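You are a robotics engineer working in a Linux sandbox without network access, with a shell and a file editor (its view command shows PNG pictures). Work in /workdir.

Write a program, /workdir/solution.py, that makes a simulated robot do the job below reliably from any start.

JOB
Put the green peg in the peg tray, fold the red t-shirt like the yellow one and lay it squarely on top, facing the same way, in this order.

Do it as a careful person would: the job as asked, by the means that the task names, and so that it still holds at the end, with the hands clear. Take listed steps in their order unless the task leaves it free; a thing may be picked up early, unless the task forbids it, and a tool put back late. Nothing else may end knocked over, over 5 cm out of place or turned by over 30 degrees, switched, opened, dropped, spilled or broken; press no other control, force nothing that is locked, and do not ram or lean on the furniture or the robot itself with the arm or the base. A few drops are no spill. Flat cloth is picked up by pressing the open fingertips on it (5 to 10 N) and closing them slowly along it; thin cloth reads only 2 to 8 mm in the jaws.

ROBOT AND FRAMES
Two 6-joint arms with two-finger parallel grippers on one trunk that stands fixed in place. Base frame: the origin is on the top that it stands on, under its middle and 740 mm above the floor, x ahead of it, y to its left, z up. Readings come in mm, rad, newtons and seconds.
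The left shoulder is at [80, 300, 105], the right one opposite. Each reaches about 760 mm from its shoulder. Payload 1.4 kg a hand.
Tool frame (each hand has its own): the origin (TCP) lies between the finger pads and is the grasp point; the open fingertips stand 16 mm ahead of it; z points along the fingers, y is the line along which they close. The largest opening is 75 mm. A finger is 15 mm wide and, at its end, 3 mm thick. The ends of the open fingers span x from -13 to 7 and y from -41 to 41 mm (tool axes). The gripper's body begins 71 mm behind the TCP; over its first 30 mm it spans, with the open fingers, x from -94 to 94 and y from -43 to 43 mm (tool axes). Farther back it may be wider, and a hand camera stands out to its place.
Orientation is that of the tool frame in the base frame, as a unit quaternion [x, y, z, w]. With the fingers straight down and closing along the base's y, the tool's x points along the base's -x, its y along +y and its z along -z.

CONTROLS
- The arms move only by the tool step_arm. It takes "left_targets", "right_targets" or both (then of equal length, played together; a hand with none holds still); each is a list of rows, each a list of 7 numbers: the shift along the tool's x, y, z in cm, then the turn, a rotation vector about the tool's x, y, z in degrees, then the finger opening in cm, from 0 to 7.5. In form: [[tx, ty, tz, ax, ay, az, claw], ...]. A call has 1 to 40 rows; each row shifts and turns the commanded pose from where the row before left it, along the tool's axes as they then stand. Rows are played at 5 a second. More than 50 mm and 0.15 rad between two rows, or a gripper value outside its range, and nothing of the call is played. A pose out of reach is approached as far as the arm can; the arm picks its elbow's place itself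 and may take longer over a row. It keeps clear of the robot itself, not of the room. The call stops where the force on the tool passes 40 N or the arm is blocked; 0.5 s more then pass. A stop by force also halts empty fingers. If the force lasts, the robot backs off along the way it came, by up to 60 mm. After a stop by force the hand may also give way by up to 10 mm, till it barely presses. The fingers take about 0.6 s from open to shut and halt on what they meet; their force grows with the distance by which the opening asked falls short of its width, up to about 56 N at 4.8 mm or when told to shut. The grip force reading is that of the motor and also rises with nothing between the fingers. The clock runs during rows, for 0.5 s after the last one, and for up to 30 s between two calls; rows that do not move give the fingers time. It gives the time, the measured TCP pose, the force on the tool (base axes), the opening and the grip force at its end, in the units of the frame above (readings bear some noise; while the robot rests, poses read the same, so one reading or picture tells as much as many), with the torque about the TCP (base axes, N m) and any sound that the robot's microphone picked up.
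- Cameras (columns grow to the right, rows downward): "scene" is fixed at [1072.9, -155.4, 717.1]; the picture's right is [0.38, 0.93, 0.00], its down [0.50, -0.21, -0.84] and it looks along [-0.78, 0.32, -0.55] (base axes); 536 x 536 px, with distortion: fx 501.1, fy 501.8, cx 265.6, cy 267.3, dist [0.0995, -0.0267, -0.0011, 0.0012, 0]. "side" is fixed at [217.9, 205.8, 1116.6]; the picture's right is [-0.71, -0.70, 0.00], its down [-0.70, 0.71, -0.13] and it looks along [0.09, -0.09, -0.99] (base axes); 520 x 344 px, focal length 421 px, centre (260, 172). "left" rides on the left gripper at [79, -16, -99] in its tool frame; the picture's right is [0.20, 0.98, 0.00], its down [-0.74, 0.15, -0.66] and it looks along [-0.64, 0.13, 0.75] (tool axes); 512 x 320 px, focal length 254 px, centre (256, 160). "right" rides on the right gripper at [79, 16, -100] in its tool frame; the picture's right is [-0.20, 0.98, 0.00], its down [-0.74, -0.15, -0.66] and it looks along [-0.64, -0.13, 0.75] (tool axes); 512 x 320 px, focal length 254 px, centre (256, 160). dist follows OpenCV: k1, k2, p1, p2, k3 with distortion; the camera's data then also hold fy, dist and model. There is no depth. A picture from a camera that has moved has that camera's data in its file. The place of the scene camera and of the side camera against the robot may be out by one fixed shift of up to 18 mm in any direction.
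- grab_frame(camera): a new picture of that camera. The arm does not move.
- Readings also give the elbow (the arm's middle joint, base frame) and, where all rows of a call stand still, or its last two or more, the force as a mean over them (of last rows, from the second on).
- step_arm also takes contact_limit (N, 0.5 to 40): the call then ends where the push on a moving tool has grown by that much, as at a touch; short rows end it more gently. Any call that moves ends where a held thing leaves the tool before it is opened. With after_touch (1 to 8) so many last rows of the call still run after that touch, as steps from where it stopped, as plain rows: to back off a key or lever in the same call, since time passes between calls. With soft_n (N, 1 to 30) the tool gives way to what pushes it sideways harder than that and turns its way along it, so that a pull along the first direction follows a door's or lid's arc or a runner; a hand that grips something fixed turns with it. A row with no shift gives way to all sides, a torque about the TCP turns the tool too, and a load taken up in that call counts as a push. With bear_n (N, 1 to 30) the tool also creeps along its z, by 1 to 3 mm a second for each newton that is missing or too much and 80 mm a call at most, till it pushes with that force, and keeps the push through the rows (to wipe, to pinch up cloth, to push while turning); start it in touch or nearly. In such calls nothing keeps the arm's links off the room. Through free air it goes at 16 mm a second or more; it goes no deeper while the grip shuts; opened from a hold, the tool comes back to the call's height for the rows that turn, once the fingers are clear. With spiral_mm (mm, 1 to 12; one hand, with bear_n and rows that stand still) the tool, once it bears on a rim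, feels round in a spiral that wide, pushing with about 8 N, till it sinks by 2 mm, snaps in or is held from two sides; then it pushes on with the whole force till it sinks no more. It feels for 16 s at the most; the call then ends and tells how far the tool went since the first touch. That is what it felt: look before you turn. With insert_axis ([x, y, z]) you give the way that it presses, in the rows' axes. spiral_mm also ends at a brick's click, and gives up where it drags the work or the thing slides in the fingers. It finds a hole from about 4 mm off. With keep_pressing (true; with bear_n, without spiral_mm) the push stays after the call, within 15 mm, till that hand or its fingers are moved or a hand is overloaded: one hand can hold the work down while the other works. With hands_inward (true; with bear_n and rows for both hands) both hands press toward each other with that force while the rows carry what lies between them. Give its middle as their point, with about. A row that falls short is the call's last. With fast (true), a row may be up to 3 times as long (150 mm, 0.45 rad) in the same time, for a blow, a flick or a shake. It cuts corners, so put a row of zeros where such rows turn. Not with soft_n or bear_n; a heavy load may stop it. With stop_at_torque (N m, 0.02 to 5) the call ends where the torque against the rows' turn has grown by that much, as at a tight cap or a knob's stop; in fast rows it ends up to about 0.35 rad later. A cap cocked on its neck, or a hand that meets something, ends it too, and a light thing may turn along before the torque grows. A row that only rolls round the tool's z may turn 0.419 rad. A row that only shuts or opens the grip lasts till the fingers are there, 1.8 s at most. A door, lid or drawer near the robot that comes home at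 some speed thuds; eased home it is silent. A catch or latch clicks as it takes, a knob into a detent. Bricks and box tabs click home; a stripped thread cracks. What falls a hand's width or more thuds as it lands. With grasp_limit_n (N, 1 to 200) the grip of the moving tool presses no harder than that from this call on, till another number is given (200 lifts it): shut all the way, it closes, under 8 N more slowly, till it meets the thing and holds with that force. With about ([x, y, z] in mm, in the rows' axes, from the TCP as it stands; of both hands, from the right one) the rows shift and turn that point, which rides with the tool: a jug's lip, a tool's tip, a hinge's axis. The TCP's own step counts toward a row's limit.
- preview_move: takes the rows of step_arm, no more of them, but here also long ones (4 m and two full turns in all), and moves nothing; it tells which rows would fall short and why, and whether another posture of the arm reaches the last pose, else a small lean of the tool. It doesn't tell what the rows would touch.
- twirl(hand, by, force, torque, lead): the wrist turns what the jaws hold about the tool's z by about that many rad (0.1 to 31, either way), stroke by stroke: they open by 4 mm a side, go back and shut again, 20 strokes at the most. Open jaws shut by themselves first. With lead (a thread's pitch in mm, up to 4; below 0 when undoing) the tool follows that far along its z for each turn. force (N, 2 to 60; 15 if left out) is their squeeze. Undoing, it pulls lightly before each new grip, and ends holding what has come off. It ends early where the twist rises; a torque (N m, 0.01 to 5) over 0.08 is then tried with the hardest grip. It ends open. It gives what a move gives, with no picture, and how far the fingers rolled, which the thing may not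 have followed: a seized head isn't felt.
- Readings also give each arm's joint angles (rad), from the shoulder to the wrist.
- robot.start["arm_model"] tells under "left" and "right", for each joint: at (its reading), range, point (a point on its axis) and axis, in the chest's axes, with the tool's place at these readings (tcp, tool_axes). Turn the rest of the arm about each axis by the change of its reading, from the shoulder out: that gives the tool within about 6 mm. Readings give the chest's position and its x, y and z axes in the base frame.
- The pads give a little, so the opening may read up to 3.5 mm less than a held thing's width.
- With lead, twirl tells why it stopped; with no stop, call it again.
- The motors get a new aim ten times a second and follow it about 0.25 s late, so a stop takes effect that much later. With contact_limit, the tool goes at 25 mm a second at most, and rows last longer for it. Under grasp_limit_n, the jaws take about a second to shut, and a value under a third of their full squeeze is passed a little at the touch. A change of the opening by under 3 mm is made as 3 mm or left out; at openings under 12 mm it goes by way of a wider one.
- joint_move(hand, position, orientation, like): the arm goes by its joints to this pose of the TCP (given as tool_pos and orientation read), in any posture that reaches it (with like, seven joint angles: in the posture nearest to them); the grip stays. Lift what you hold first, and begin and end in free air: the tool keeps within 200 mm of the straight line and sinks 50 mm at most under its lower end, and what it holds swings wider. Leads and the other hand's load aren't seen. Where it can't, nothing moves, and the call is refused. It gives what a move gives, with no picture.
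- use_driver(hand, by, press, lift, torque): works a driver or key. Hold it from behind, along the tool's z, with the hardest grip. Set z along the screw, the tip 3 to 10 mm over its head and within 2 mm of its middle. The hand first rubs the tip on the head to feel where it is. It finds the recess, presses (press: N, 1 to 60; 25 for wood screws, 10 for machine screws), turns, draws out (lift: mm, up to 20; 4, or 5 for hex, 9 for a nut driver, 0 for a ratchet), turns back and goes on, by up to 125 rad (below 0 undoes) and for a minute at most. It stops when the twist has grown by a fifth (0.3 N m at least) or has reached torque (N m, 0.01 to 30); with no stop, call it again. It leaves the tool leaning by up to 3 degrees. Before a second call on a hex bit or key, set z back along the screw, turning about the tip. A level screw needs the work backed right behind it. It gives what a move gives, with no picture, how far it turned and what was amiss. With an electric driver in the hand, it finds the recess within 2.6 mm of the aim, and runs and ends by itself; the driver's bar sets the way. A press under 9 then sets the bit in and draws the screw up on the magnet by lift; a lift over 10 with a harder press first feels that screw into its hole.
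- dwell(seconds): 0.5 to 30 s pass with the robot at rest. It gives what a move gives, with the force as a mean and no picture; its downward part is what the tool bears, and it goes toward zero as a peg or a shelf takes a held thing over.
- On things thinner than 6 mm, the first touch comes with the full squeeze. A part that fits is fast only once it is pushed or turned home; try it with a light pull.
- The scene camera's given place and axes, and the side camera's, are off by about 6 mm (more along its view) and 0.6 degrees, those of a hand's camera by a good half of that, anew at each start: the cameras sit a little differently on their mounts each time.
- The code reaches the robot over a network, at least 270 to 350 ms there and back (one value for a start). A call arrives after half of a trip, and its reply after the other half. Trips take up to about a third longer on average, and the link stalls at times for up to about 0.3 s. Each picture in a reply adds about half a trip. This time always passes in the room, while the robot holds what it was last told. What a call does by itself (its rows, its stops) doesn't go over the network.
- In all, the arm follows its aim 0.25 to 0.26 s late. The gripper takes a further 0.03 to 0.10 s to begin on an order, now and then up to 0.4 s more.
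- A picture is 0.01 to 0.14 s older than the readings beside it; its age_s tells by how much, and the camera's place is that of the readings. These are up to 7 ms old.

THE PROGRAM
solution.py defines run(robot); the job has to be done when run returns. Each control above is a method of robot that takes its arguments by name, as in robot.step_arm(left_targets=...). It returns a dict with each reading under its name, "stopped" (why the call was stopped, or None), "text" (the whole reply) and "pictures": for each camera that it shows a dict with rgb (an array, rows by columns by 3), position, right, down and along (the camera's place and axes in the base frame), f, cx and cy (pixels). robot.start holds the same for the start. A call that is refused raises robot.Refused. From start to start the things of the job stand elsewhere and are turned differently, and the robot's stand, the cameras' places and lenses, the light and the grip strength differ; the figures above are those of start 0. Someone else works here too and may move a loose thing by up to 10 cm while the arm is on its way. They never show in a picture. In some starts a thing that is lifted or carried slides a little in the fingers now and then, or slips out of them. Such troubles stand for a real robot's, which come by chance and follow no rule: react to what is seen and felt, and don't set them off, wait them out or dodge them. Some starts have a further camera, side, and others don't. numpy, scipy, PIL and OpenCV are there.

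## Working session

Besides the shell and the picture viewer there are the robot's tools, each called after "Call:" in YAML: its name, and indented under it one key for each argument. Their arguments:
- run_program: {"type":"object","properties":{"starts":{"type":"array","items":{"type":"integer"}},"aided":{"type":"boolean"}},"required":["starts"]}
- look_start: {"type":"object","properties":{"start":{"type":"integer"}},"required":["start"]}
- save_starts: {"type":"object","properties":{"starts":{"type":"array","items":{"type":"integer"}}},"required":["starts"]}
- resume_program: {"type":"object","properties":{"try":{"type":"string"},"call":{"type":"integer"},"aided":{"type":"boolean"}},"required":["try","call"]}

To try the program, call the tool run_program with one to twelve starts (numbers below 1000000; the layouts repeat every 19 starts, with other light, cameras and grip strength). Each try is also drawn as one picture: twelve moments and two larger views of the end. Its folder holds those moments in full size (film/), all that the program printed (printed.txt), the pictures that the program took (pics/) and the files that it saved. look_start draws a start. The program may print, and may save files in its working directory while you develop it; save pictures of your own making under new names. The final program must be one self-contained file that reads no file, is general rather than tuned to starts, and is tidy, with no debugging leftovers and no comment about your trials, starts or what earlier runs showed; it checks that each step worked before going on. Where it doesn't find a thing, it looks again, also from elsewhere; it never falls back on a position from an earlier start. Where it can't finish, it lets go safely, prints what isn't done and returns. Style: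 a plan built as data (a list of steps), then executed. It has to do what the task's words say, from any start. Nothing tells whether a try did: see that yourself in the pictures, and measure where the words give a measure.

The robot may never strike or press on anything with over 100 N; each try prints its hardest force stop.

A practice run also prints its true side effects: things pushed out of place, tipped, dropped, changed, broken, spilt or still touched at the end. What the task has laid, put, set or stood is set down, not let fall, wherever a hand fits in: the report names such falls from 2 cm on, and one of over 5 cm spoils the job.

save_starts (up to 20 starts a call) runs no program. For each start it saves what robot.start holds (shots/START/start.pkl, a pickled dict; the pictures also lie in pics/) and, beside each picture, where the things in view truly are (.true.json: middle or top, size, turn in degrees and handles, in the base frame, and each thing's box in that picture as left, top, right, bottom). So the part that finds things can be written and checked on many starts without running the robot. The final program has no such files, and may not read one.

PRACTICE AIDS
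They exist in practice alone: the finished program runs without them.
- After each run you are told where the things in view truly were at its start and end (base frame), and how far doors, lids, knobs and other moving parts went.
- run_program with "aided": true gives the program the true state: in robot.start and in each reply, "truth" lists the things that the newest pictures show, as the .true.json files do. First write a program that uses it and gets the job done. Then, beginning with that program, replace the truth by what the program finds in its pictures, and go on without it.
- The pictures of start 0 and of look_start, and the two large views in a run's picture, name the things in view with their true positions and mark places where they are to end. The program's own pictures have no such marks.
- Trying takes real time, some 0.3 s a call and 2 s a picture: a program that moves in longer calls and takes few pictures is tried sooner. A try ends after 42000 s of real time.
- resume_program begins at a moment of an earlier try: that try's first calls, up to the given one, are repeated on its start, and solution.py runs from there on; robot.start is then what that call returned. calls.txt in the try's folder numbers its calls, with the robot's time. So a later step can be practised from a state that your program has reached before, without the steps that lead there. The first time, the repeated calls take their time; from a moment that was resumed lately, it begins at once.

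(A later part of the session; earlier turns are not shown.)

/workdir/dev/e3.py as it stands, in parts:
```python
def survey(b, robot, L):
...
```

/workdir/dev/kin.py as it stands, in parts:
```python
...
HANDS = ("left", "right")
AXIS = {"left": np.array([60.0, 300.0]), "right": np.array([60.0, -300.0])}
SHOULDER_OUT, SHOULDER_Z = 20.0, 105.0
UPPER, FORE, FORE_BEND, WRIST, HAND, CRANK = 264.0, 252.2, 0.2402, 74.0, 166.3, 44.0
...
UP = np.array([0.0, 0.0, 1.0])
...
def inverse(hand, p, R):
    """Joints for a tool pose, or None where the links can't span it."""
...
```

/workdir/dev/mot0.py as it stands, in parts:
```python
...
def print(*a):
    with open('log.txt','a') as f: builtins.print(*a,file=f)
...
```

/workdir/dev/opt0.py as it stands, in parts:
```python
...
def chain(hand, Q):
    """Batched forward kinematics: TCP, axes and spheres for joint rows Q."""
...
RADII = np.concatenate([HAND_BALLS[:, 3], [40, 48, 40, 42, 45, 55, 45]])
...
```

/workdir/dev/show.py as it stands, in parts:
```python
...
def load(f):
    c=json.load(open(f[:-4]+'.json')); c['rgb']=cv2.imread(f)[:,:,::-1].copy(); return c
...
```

Call:
save_starts:
  starts: [1039,1040,1041,1042,1043,1044,1045,1046,1047,1048,1049,1050,1051,1052,1053,1054,1055,1056,1057,1058]

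```text
shots/1039: start.pkl, pics/000_scene.true.json, pics/000_right.true.json, pics/000_left.true.json, pics/000_side.true.json
shots/1040: start.pkl, pics/000_scene.true.json, pics/000_right.true.json, pics/000_left.true.json, pics/000_side.true.json
shots/1041: start.pkl, pics/000_scene.true.json, pics/000_right.true.json, pics/000_left.true.json, pics/000_side.true.json
shots/1042: start.pkl, pics/000_scene.true.json, pics/000_right.true.json, pics/000_left.true.json, pics/000_side.true.json
shots/1043: start.pkl, pics/000_scene.true.json, pics/000_right.true.json, pics/000_left.true.json, pics/000_side.true.json
shots/1044: start.pkl, pics/000_scene.true.json, pics/000_right.true.json, pics/000_left.true.json, pics/000_side.true.json
shots/1045: start.pkl, pics/000_scene.true.json, pics/000_right.true.json, pics/000_left.true.json, pics/000_side.true.json
shots/1046: start.pkl, pics/000_scene.true.json, pics/000_right.true.json, pics/000_left.true.json, pics/000_side.true.json
shots/1047: start.pkl, pics/000_scene.true.json, pics/000_right.true.json, pics/000_left.true.json, pics/000_side.true.json
shots/1048: start.pkl, pics/000_scene.true.json, pics/000_right.true.json, pics/000_left.true.json, pics/000_side.true.json
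shots/1049: start.pkl, pics/000_scene.true.json, pics/000_right.true.json, pics/000_left.true.json, pics/000_side.true.json
shots/1050: start.pkl, pics/000_scene.true.json, pics/000_right.true.json, pics/000_left.true.json, pics/000_side.true.json
shots/1051: start.pkl, pics/000_scene.true.json, pics/000_right.true.json, pics/000_left.true.json, pics/000_side.true.json
shots/1052: start.pkl, pics/000_scene.true.json, pics/000_right.true.json, pics/000_left.true.json, pics/000_side.true.json
shots/1053: start.pkl, pics/000_scene.true.json, pics/000_right.true.json, pics/000_left.true.json, pics/000_side.true.json
shots/1054: start.pkl, pics/000_scene.true.json, pics/000_right.true.json, pics/000_left.true.json, pics/000_side.true.json
shots/1055: start.pkl, pics/000_scene.true.json, pics/000_right.true.json, pics/000_left.true.json, pics/000_side.true.json
shots/1056: start.pkl, pics/000_scene.true.json, pics/000_right.true.json, pics/000_left.true.json, pics/000_side.true.json
shots/1057: start.pkl, pics/000_scene.true.json, pics/000_right.true.json, pics/000_left.true.json, pics/000_side.true.json
shots/1058: start.pkl, pics/000_scene.true.json, pics/000_right.true.json, pics/000_left.true.json, pics/000_side.true.json
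```

```bash
cd /workdir; cat > dev/tr2.py <<'E'
import json,glob,numpy as np,pickle
for s in sorted(list(range(39))+list(range(1039,1059)),key=lambda s:(s%19,s)):
    T={}
    for f in glob.glob(f'shots/{s}/pics/*.true.json'):
        for t in json.load(open(f))['things']:
            if 'centre' in t: T[t['name']]=t
    d=pickle.load(open(f'shots/{s}/start.pkl','rb')); P=d['pictures']
    if s%19<4: print(s,s%19,T['red t-shirt']['centre'],T['folded yellow t-shirt']['centre'],T['green peg']['centre'],'scene',P['scene']['position'],P['scene']['f'],'side',P['side']['position'],P['side']['f'])
E
python3 dev/tr2.py
```

```text
0 0 [318.0, 105.0, 26.0] [606.0, 292.0, 31.0] [252.0, -82.0, 8.0] scene [1072.9 -155.4  717.1] 501.1 side [ 217.9  205.8 1116.6] 421.1
19 0 [318.0, 105.0, 26.0] [606.0, 292.0, 31.0] [252.0, -82.0, 8.0] scene [905.1 557.4 787.7] 573.3 side [ 286.5  410.3 1077.2] 315.6
38 0 [318.0, 105.0, 26.0] [606.0, 292.0, 31.0] [252.0, -82.0, 8.0] scene [1089.   -72.4  728.4] 504.6 side [ 497.5  343.5 1084.9] 304.1
1045 0 [318.0, 105.0, 26.0] [606.0, 292.0, 31.0] [252.0, -82.0, 8.0] scene [1062.2   79.3  789.8] 510.9 side [ 210.5   61.9 1120.4] 340.9
1 1 [334.0, 126.0, 26.0] [573.0, 264.0, 31.0] [206.0, -194.0, 8.0] scene [1027.6  428.4 1092.2] 709.1 side [ 351.4  357.6 1023.9] 304.7
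20 1 [334.0, 126.0, 26.0] [573.0, 264.0, 31.0] [206.0, -194.0, 8.0] scene [757.5 351.7 866.8] 563.2 side [  80.1 -144.3 1063.8] 300.8
1046 1 [334.0, 126.0, 26.0] [573.0, 264.0, 31.0] [206.0, -194.0, 8.0] scene [997.8 167.1 690. ] 571.9 side [ 140.3  344.8 1026.1] 407.6
2 2 [369.0, 138.0, 26.0] [663.0, 351.0, 31.0] [263.0, -172.0, 8.0] scene [796.2 309.1 907.6] 588.9 side [ 190.9  325.2 1045.4] 393.0
21 2 [369.0, 138.0, 26.0] [663.0, 351.0, 31.0] [263.0, -172.0, 8.0] scene [738.1 347.4 929.9] 544.1 side [  85.4  247.4 1045.5] 437.9
1047 2 [369.0, 138.0, 26.0] [663.0, 351.0, 31.0] [263.0, -172.0, 8.0] scene [1042.1  365.9 1158.1] 709.1 side [  89.7  494.2 1344.9] 472.6
3 3 [294.0, 173.0, 26.0] [660.0, 421.0, 31.0] [315.0, -24.0, 8.0] scene [1187.2  -93.7 1103.4] 680.7 side [ 247.2   98.9 1091.7] 294.6
22 3 [294.0, 173.0, 26.0] [660.0, 421.0, 31.0] [315.0, -24.0, 8.0] scene [1767.1  181.8 1060.5] 709.1 side [ 515.1  269.6 1077. ] 375.4
1048 3 [294.0, 173.0, 26.0] [660.0, 421.0, 31.0] [315.0, -24.0, 8.0] scene [1077.6  408.5  677.3] 566.9 side [  83.4  156.8 1058. ] 418.4
```

```bash
cd /workdir
python3 - <<'E'
import pickle,re,collections
D=[]
for s in (2,6,18): D+=pickle.load(open(f'runs/006_start{s}/survey.pkl','rb'))
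c=collections.Counter(re.sub(r'[-\d.]+','#',t)[:260] for p,t in D)
for k,v in c.most_common(12): print(v,repr(k))
for p,t in D:
    if 'other arm' in t: print(t); break
for p,t in D:
    if 'body' in t: print(t); break
E
```

```text
1568 'every row is in reach'
235 'left hand would fall short: row # (row #: the arm would meet the other arm; short by # mm and # rad; another posture of the arm reaches the last pose)'
59 'right hand would fall short: row # (row #: the arm would meet the other arm; short by # mm and # rad; another posture of the arm reaches the last pose)'
22 "left hand would fall short: row #, #, # (row #: the arm would meet the robot's body; short by # mm and # rad; another posture of the arm reaches the last pose)"
21 "left hand would fall short: row #, # (row #: the arm would meet the robot's body; short by # mm and # rad; another posture of the arm reaches the last pose)"
20 "left hand would fall short: row # (row #: the arm would meet the robot's body; short by # mm and # rad; another posture of the arm reaches the last pose)"
13 "left hand would fall short: row #, #, #, #, # (row #: the arm would meet the robot's body; short by # mm and # rad; another posture of the arm reaches the last pose)"
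11 "left hand would fall short: row #, #, #, #, #, #, #, #, #, #, #, #, #, #, #, #, #, #, #, #, #, #, #, #, #, #, #, #, #, #, #, # (row #: the arm would meet the robot's body; short by # mm and # rad; another posture of the arm reaches the last pose)"
11 "left hand would fall short: row #, #, #, #, #, #, #, #, #, #, #, #, #, #, #, #, #, #, #, #, #, #, #, #, #, #, #, #, #, #, # (row #: the arm would meet the robot's body; short by # mm and # rad; another posture of the arm reaches the last pose)"
10 "left hand would fall short: row #, #, #, # (row #: the arm would meet the robot's body; short by # mm and # rad; another posture of the arm reaches the last pose)"
9 "right hand would fall short: row #, #, # (row #: the arm would meet the robot's body; short by # mm and # rad; another posture of the arm reaches the last pose)"
9 "right hand would fall short: row #, # (row #: the arm would meet the robot's body; short by # mm and # rad; another posture of the arm reaches the last pose)"
left hand would fall short: row 36 (row 36: the arm would meet the other arm; short by 5.0 mm and 0.0 rad; another posture of the arm reaches the last pose)
left hand would fall short: row 7, 8, 9, 10, 11, 12, 13, 14, 15, 16 (row 7: the arm would meet the robot's body; short by 24.0 mm and 0.314 rad; another posture of the arm reaches the last pose)
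```

```bash
cd /workdir; cat > dev/fitcol.py <<'E'
import pickle,re,numpy as np,math
exec(open('dev/kin.py').read()); exec(open('dev/opt0.py').read())
D=[]
for s in (2,6,18): D+=pickle.load(open(f'runs/006_start{s}/survey.pkl','rb'))
hitA=[];freeA=[];hitB=[];freeB=[]
for paths,t in D:
    Q={h:[inverse(h,*pr) for pr in paths[h]] for h in HANDS}
    if any(q is None for h in HANDS for q in Q[h]): continue
    n=len(Q['left'])
    if t=='every row is in reach':
        freeA.append((Q['left'][-1],Q['right'][-1])); freeB+= [('left',Q['left'][k]) for k in (7,20,n-1)]+[('right',Q['right'][k]) for k in (7,20,n-1)]; continue
    m=re.findall(r'(left|right) hand would fall short: row ([\d, ]+) \(row (\d+): ([^;]*);',t)
    if not m: continue
    h,rows,k,why=min(m,key=lambda a:int(a[2])); k=int(k)-1
    if 'other arm' in why and k>=8:
        hitA.append((Q['left'][k],Q['right'][k])); freeA.append((Q['left'][k-1],Q['right'][k-1]))
    if 'body' in why:
        rows=[int(r)-1 for r in rows.split(',')]
        if k>=8: hitB.append((h,Q[h][k])); freeB.append((h,Q[h][k-1]))
        elif 7<rows[-1]<n-1: hitB.append((h,Q[h][rows[-1]])); freeB.append((h,Q[h][rows[-1]+1]))
pickle.dump((hitA,freeA,hitB,freeB),open('dev/col.pkl','wb'))
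print(len(hitA),len(freeA),len(hitB),len(freeB))
def dA(S):
    a=chain('left',np.array([s[0] for s in S]))[2]; b=chain('right',np.array([s[1] for s in S]))[2]
    d=np.linalg.norm(a[:,:,None]-b[:,None],axis=3)-RADII[:,None]-RADII
    return d.reshape(len(S),-1).min(1)
print('hit',np.percentile(dA(hitA),[0,5,25,50,75,95,100]).round()); print('free',np.percentile(dA(freeA),[0,1,5,25,50]).round())
for h,q in hitB[:25]:
    p,R,b=chain(h,q); print(h,p[0].round(),q.round(2),(np.linalg.norm(b[0,:,:2],axis=1)-RADII).min().round())
E
python3 dev/fitcol.py
```

```text
304 1872 221 9629
hit [-68. -54. -33. -18.  -8.   4.  18.]
free [-100.  -85.  -73.  -46.  -19.]
left [120.  96. 100.] [-2.08 -0.43  2.62  0.69  0.96  0.62] 57.0
left [160. 186.  20.] [-0.95 -0.59  2.65  0.84 -0.13  0.95] 155.0
right [157.  71.  20.] [ 1.5   0.64  1.45  1.24 -0.17 -1.54] 43.0
left [200. 145.  20.] [-0.83 -0.28  2.48  0.64 -0.   -0.  ] 197.0
left [192. 173.  20.] [-0.82 -0.02  2.29  0.96  0.2  -0.58] 175.0
left [201. 174. 100.] [-0.71 -0.77  2.47  0.83  0.01 -0.1 ] 215.0
left [217. 162. 100.] [-0.83 -0.22  2.11  1.13 -0.01  0.59] 199.0
left [220. 146. 100.] [-0.51 -1.07  2.79  0.39 -0.36  0.07] 223.0
right [ 164. -141.   20.] [ 1.04 -0.88  2.85  0.59  0.19 -1.3 ] 139.0
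right [133. -46.  20.] [ 1.53  0.24  2.04  1.03 -0.12 -1.26] 16.0
left [140. 161.  20.] [-1.22 -0.31  2.5   1.01 -0.1   1.53] 116.0
right [ 194. -102.   20.] [ 1.28 -0.24  2.54  0.44 -0.4  -0.14] 105.0
left [223. 158.  20.] [-1.06 -0.37  2.62  0.52  0.28  0.69] 159.0
left [161. 197.  20.] [-0.88 -0.63  2.66  0.88 -0.15  1.03] 165.0
right [ 174. -210.   20.] [ 0.93 -0.72  2.72  0.84 -0.01 -0.95] 172.0
right [165. -81.  20.] [ 1.36 -0.36  2.63  0.37 -0.19 -0.68] 82.0
right [171.  69.  20.] [ 1.39  0.41  1.77  0.77 -0.05 -0.94] 70.0
left [195. 155.  20.] [-1.34 -0.19  2.55  0.66  0.5   0.5 ] 91.0
left [188. 178.  20.] [-0.85 -0.24  2.45  0.82  0.19 -0.41] 196.0
left [204. 195.  20.] [-0.87 -0.67  2.73  0.7   0.01  1.17] 176.0
left [247. 171. 100.] [-0.81 -1.17  2.87  0.3   0.33 -0.19] 217.0
left [208. 147.  20.] [-0.92 -0.04  2.29  0.88  0.33 -0.82] 145.0
right [ 213. -199.   20.] [ 0.6  -0.38  2.54  0.7  -0.06  0.14] 235.0
right [194.  71.  20.] [ 1.36  0.45  1.72  0.86 -0.07 -1.36] 79.0
left [222. 211.  20.] [-0.47 -0.96  2.88  0.69 -0.29  1.75] 209.0
```

```bash
cd /workdir; cat > dev/fit2.py <<'E'
import pickle,numpy as np,math
from scipy.optimize import minimize
exec(open('dev/kin.py').read())
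hitA,freeA,hitB,freeB=pickle.load(open('dev/col.pkl','rb'))
def frames(hand,Q):
    Q=np.atleast_2d(Q); zero=np.zeros(len(Q)); col=lambda a:a[:,None]
    out=np.stack([np.cos(Q[:,0]),np.sin(Q[:,0]),zero],1); side=np.stack([-out[:,1],out[:,0],zero],1)
    ray=lambda a: col(np.sin(a))*out+col(np.cos(a))*UP
    F=lambda a: np.stack([ray(a+math.pi/2),side,ray(a)],2)
    sh=np.append(AXIS[hand],SHOULDER_Z)+SHOULDER_OUT*out; el=sh+UPPER*ray(Q[:,1]); wr=el+FORE*ray(Q[:,1]+Q[:,2]-FORE_BEND)
    pitch=Q[:,1:4].sum(1); link,x0=ray(pitch),ray(pitch+math.pi/2); kn=wr+WRIST*link
    c,s=col(np.cos(Q[:,4])),col(np.sin(Q[:,4])); z,y0=c*link+s*side,c*side-s*link
    c,s=col(np.cos(Q[:,5])),col(np.sin(Q[:,5])); x,y=c*x0+s*y0,c*y0-s*x0
    p=kn+HAND*z+CRANK*x
    if hand=='left': y=-y
    O=np.stack([p,kn,wr,el,sh],1); R=np.stack([np.stack([x,y,z],2),np.stack([x0,y0,z],2),F(pitch),F(Q[:,1]+Q[:,2]-FORE_BEND),F(Q[:,1])],1)
    return O,R
B0=np.array([[0,79,16,-99,20],[0,30,8,-110,12],[0,-44,0,-100,42],[0,-70,25,-85,28],[0,-70,-25,-85,28],[0,-15,25,-85,25],[0,-15,-25,-85,25],[0,-20,45,-45,18],[0,-20,-45,-45,18],[0,0,38,0,10],[0,0,-38,0,10],
 [1,0,0,20,36],[1,0,0,-10,34],[2,-50,0,74,34],[2,-35,0,20,34],[2,0,0,0,38],[3,0,0,200,36],[3,-20,0,130,36],[3,-30,0,60,38],[3,0,0,0,48],[4,0,0,170,40],[4,0,0,80,40]],float)
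fi=B0[:,0].astype(int); K=len(B0)
S=hitA+freeA; y=np.array([1]*len(hitA)+[-1]*len(freeA))
OL,RL=frames('left',np.array([s[0] for s in S])); OR,RR=frames('right',np.array([s[1] for s in S]))
OL,RL,OR,RR=OL[:,fi],RL[:,fi],OR[:,fi],RR[:,fi]
def dist(P):
    a=OL+np.einsum('nkij,kj->nki',RL,P[:,:3]); b=OR+np.einsum('nkij,kj->nki',RR,P[:,:3])
    D=a[:,:,None]-b[:,None]; n=np.linalg.norm(D,axis=3); return D,n,n-P[:,3][:,None]-P[:,3]
def f(x,tau):
    P=x.reshape(K,4); D,n,d=dist(P); m=d.min((1,2)); w=np.exp(-(d-m[:,None,None])/tau); Z=w.sum((1,2)); w/=Z[:,None,None]; m=m-tau*np.log(Z)
    t=y*m/3; wt=np.where(y>0,2.,1.); L=(wt*np.logaddexp(0,t)).sum(); g=wt*y/3/(1+np.exp(-t))
    W=w*g[:,None,None]; Un=D/n[...,None]*W[...,None]
    G=np.zeros((K,4)); G[:,:3]=np.einsum('nkij,nki->kj',RL,Un.sum(2))-np.einsum('nkij,nki->kj',RR,Un.sum(1)); G[:,3]=-W.sum((0,2))-W.sum((0,1))
    e=P-B0[:,1:]; return L+0.004*(e**2).sum(),(G+0.008*e).ravel()
x=B0[:,1:].ravel()
for tau in (4,1): x=minimize(f,x,args=(tau,),jac=True,method='L-BFGS-B',options={'maxiter':120}).x
P=x.reshape(K,4); m=dist(P)[2].min((1,2))
print(np.c_[fi,P].round().astype(int).tolist())
print('hit',np.percentile(m[y>0],[0,5,25,50,75,95,100]).round()); print('free',np.percentile(m[y<0],[0,1,5,25,50]).round())
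pickle.dump((fi,P),open('dev/balls.pkl','wb'))
E
time python3 dev/fit2.py
```

```text
[[0, 96, 38, -117, 10], [0, 29, 12, -125, 1], [0, -34, -11, -84, 0], [0, -83, 0, -108, 6], [0, -101, -47, -89, 10], [0, -20, 28, -77, 2], [0, -9, 1, -82, 1], [0, -12, 41, -52, 2], [0, -17, -65, -64, 8], [0, -6, 53, -31, 0], [0, 8, -45, -24, -3], [1, -13, 3, 21, 9], [1, 47, 8, -1, 8], [2, -119, -4, 92, 15], [2, -68, 3, 79, 5], [2, -22, -3, 45, 7], [3, 28, 2, 223, 9], [3, -1, -14, 118, 44], [3, -30, 0, 60, 38], [3, 0, 0, 0, 48], [4, 0, 0, 170, 40], [4, 0, 0, 80, 40]]
hit [-20. -13.  -5.   1.   5.  15.  35.]
free [-29. -13.  -5.   4.  10.]
real	0m13.381s
user	0m23.215s
sys	0m2.315s
```

```bash
cd /workdir; cat > dev/fit3.py <<'E'
import pickle,re,numpy as np,math
exec(open('dev/kin.py').read()); exec(open('dev/opt0.py').read())
def frame(close, tilt):
    y = np.array([math.cos(close), math.sin(close), 0.0]); x0 = np.cross(y, -UP)
    z = -UP * math.cos(tilt) - x0 * math.sin(tilt)
    return np.column_stack([np.cross(y, z), y, z])
q0={h: inverse(h, np.array([330., s * 230, 130]), frame(math.pi / 2, 0.3)) for h, s in (('left', 1), ('right', -1))}
D=[]
for s in (2,6,18): D+=pickle.load(open(f'runs/006_start{s}/survey.pkl','rb'))
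def d(ql,qr):
    a=chain('left',ql)[2]; b=chain('right',qr)[2]
    return (np.linalg.norm(a[:,:,None]-b[:,None],axis=3)-RADII[:,None]-RADII).min()
import collections
R=collections.defaultdict(list); ks=collections.defaultdict(list)
for paths,t in D:
    m=re.findall(r'(left|right) hand would fall short: row ([\d, ]+) \(row (\d+): ([^;]*);',t)
    for h,rows,k,why in m:
        k=int(k)-1
        if 'other arm' in why:
            Q={g:[inverse(g,*pr) for pr in paths[g]] for g in HANDS}; o='right' if h=='left' else 'left'
            ks[h].append((k,len(rows.split(','))))
            for name,qo in (('same',Q[o][k]),('static',q0[o]),('last',Q[o][-1])):
                R[h,name].append(d(Q[h][k],qo) if h=='left' else d(qo,Q[h][k]))
for k,v in R.items(): print(k,len(v),np.percentile(v,[0,5,25,50,75,95,100]).round())
for h in ks: print(h,ks[h][:40])
E
python3 dev/fit3.py
```

```text
('left', 'same') 253 [-68. -54. -33. -17.  -7.   5.  18.]
('left', 'static') 253 [ 31.  99. 148. 197. 244. 305. 339.]
('left', 'last') 253 [-79. -66. -52. -43. -33. -18.  -8.]
('right', 'same') 86 [-64. -53. -33. -18.  -6.   3.  16.]
('right', 'static') 86 [-40.   8.  63. 111. 163. 229. 249.]
('right', 'last') 86 [-82. -69. -57. -45. -33. -18.   3.]
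left [(35, 1), (31, 1), (34, 1), (36, 1), (34, 1), (28, 1), (34, 1), (32, 1), (35, 1), (37, 1), (33, 1), (24, 1), (37, 1), (32, 1), (23, 1), (34, 1), (34, 1), (35, 1), (30, 1), (30, 1), (32, 1), (30, 1), (33, 1), (31, 1), (31, 1), (34, 1), (30, 1), (37, 1), (27, 1), (35, 1), (37, 1), (35, 1), (33, 1), (35, 1), (34, 1), (32, 1), (34, 1), (35, 1), (29, 1), (32, 1)]
right [(34, 1), (31, 1), (28, 1), (32, 1), (31, 1), (37, 1), (33, 1), (32, 1), (34, 1), (37, 1), (36, 1), (31, 1), (36, 1), (36, 1), (30, 1), (19, 1), (33, 1), (33, 1), (35, 1), (28, 1), (21, 1), (36, 1), (31, 1), (29, 1), (22, 1), (19, 1), (36, 1), (27, 1), (28, 1), (30, 1), (34, 1), (31, 1), (31, 1), (34, 1), (34, 1), (33, 1), (34, 1), (28, 1), (37, 1), (30, 1)]
```

```bash
cd /workdir; cat > dev/fit4.py <<'E'
import pickle,re,numpy as np,math
exec(open('dev/kin.py').read()); exec(open('dev/opt0.py').read())
hitA,freeA,hitB,freeB=pickle.load(open('dev/col.pkl','rb'))
def feats(S):
    out=[]
    for h,q in S:
        p,R,b=chain(h,q); b=b[0]
        own=np.linalg.norm(b[:6,:2]-AXIS[h],axis=1)-RADII[:6]
        pole=np.linalg.norm(b[:,:2],axis=1)-RADII
        out.append([own.min(),pole.min(),own.argmin(),pole.argmin(),np.linalg.norm(p[0,:2]-AXIS[h]),b[0,2],*b[pole.argmin()]])
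    return np.array(out)
H=feats(hitB); F=feats(freeB)
np.set_printoptions(suppress=True,linewidth=150)
a=H[H[:,0]<H[:,1]+60]; b=H[H[:,0]>=H[:,1]+60]
print(len(a),'own',np.percentile(a[:,0],[0,5,25,50,75,95,100]).round(),'r',np.percentile(a[:,4],[0,50,95,100]).round())
print(len(b),'pole',np.percentile(b[:,1],[0,5,25,50,75,95,100]).round()); print(b[np.argsort(-b[:,1])][:12].round())
print(a[np.argsort(-a[:,0])][:12].round())
print('free own',np.percentile(F[:,0],[0,.1,1,5]).round(),'pole',np.percentile(F[:,1],[0,.1,1,5]).round())
E
python3 dev/fit4.py
```

```text
178 own [-11.  31.  61.  86. 114. 169. 205.] r [ 91. 187. 280. 332.]
43 pole [-10.   9.  26.  42.  56. 120. 156.]
[[ 250.  156.    0.    9.  368.   75.  175.   93.  292.]
 [ 211.  138.    5.    3.  330.  117.  176.   35.   93.]
 [ 329.  124.    0.    0.  447.   73.  144.   47.   73.]
 [ 295.   89.    0.    0.  389.   96.  116.   19.   96.]
 [ 335.   79.    5.    9.  394.  122.  120.  -14.  285.]
 [ 173.   77.    0.    0.  248.  122.   18. -103.  122.]
 [ 274.   74.    2.    3.  306.  132.  114.   19.   86.]
 [ 305.   70.    0.    9.  385.  111.  110.  -23.  288.]
 [ 239.   65.    0.    3.  288.  122.  107.   -7.  105.]
 [ 122.   60.    0.    6.  267.   65.   99.  -14.  177.]
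 [ 340.   57.    2.    9.  404.  117.   99.   -2.  287.]
 [ 181.   56.    0.    7.  264.  131.  102.  -20.  247.]]
[[ 205.  184.    5.    0.  269.   97.  186.  102.   97.]
 [ 189.  215.    5.    3.  279.   92.  239.   94.  119.]
 [ 188.  236.    0.   11.  332.   66.  102. -272.  367.]
 [ 188.  236.    5.    3.  276.  110.  245.  132.  111.]
 [ 183.  141.    2.    0.  233.  127.  148.   80.  127.]
 [ 180.  145.    0.    0.  295.   91.  136.  107.   91.]
 [ 177.  120.    0.    0.  245.  118.  109.  101.  118.]
 [ 174.  235.    0.    9.  325.   50.  174.  215.  278.]
 [ 173.  157.    5.    3.  229.  123.  176.   93.  102.]
 [ 168.  116.    0.    0.  295.   88.   96.  107.   88.]
 [ 167.  141.    0.    3.  286.   55.  179.   42.  132.]
 [ 158.  212.    2.    0.  210.  109.  215.  107.  109.]]
free own [-44. -31.  10.  67.] pole [-20.   0.  54. 100.]
```

```bash
cd /workdir; sed -i 's/        elif 7<rows\[-1\]<n-1.*$//' dev/fitcol.py; python3 dev/fitcol.py | head -1; python3 dev/fit4.py
```

```text
304 1872 12 9420
7 own [-11.   2.  47.  64.  82.  97.  97.] r [ 93. 153. 207. 210.]
5 pole [26. 28. 39. 40. 42. 48. 50.]
[[142.  50.   5.   6. 252. 122.  66. -61. 189.]
 [127.  42.   5.   6. 210. 109.  13.  81. 197.]
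 [120.  40.   0.   3. 237.  85.  70.  42. 124.]
 [176.  39.   5.   0. 280.  68.  44. -50.  68.]
 [178.  26.   5.   0. 297.  83.  -4. -54.  83.]]
[[  97.   42.    0.    3.  210.  103.    2.  -84.   88.]
 [  96.  225.    0.   11.  113.   93.    8.  279.  358.]
 [  68.  264.    0.   10.  180.   83.   30.  308.  309.]
 [  64.  257.    0.   11.  199.   70.  -52.  308.  333.]
 [  63.  244.    0.   11.  142.   97.  -55.  294.  332.]
 [  32.   71.    0.    6.  153.  136.   24. -108.  255.]
 [ -11.   96.    0.    6.   93.  201.   86.  106.  260.]]
free own [-44. -31.   9.  69.] pole [-20.   6.  57. 105.]
```

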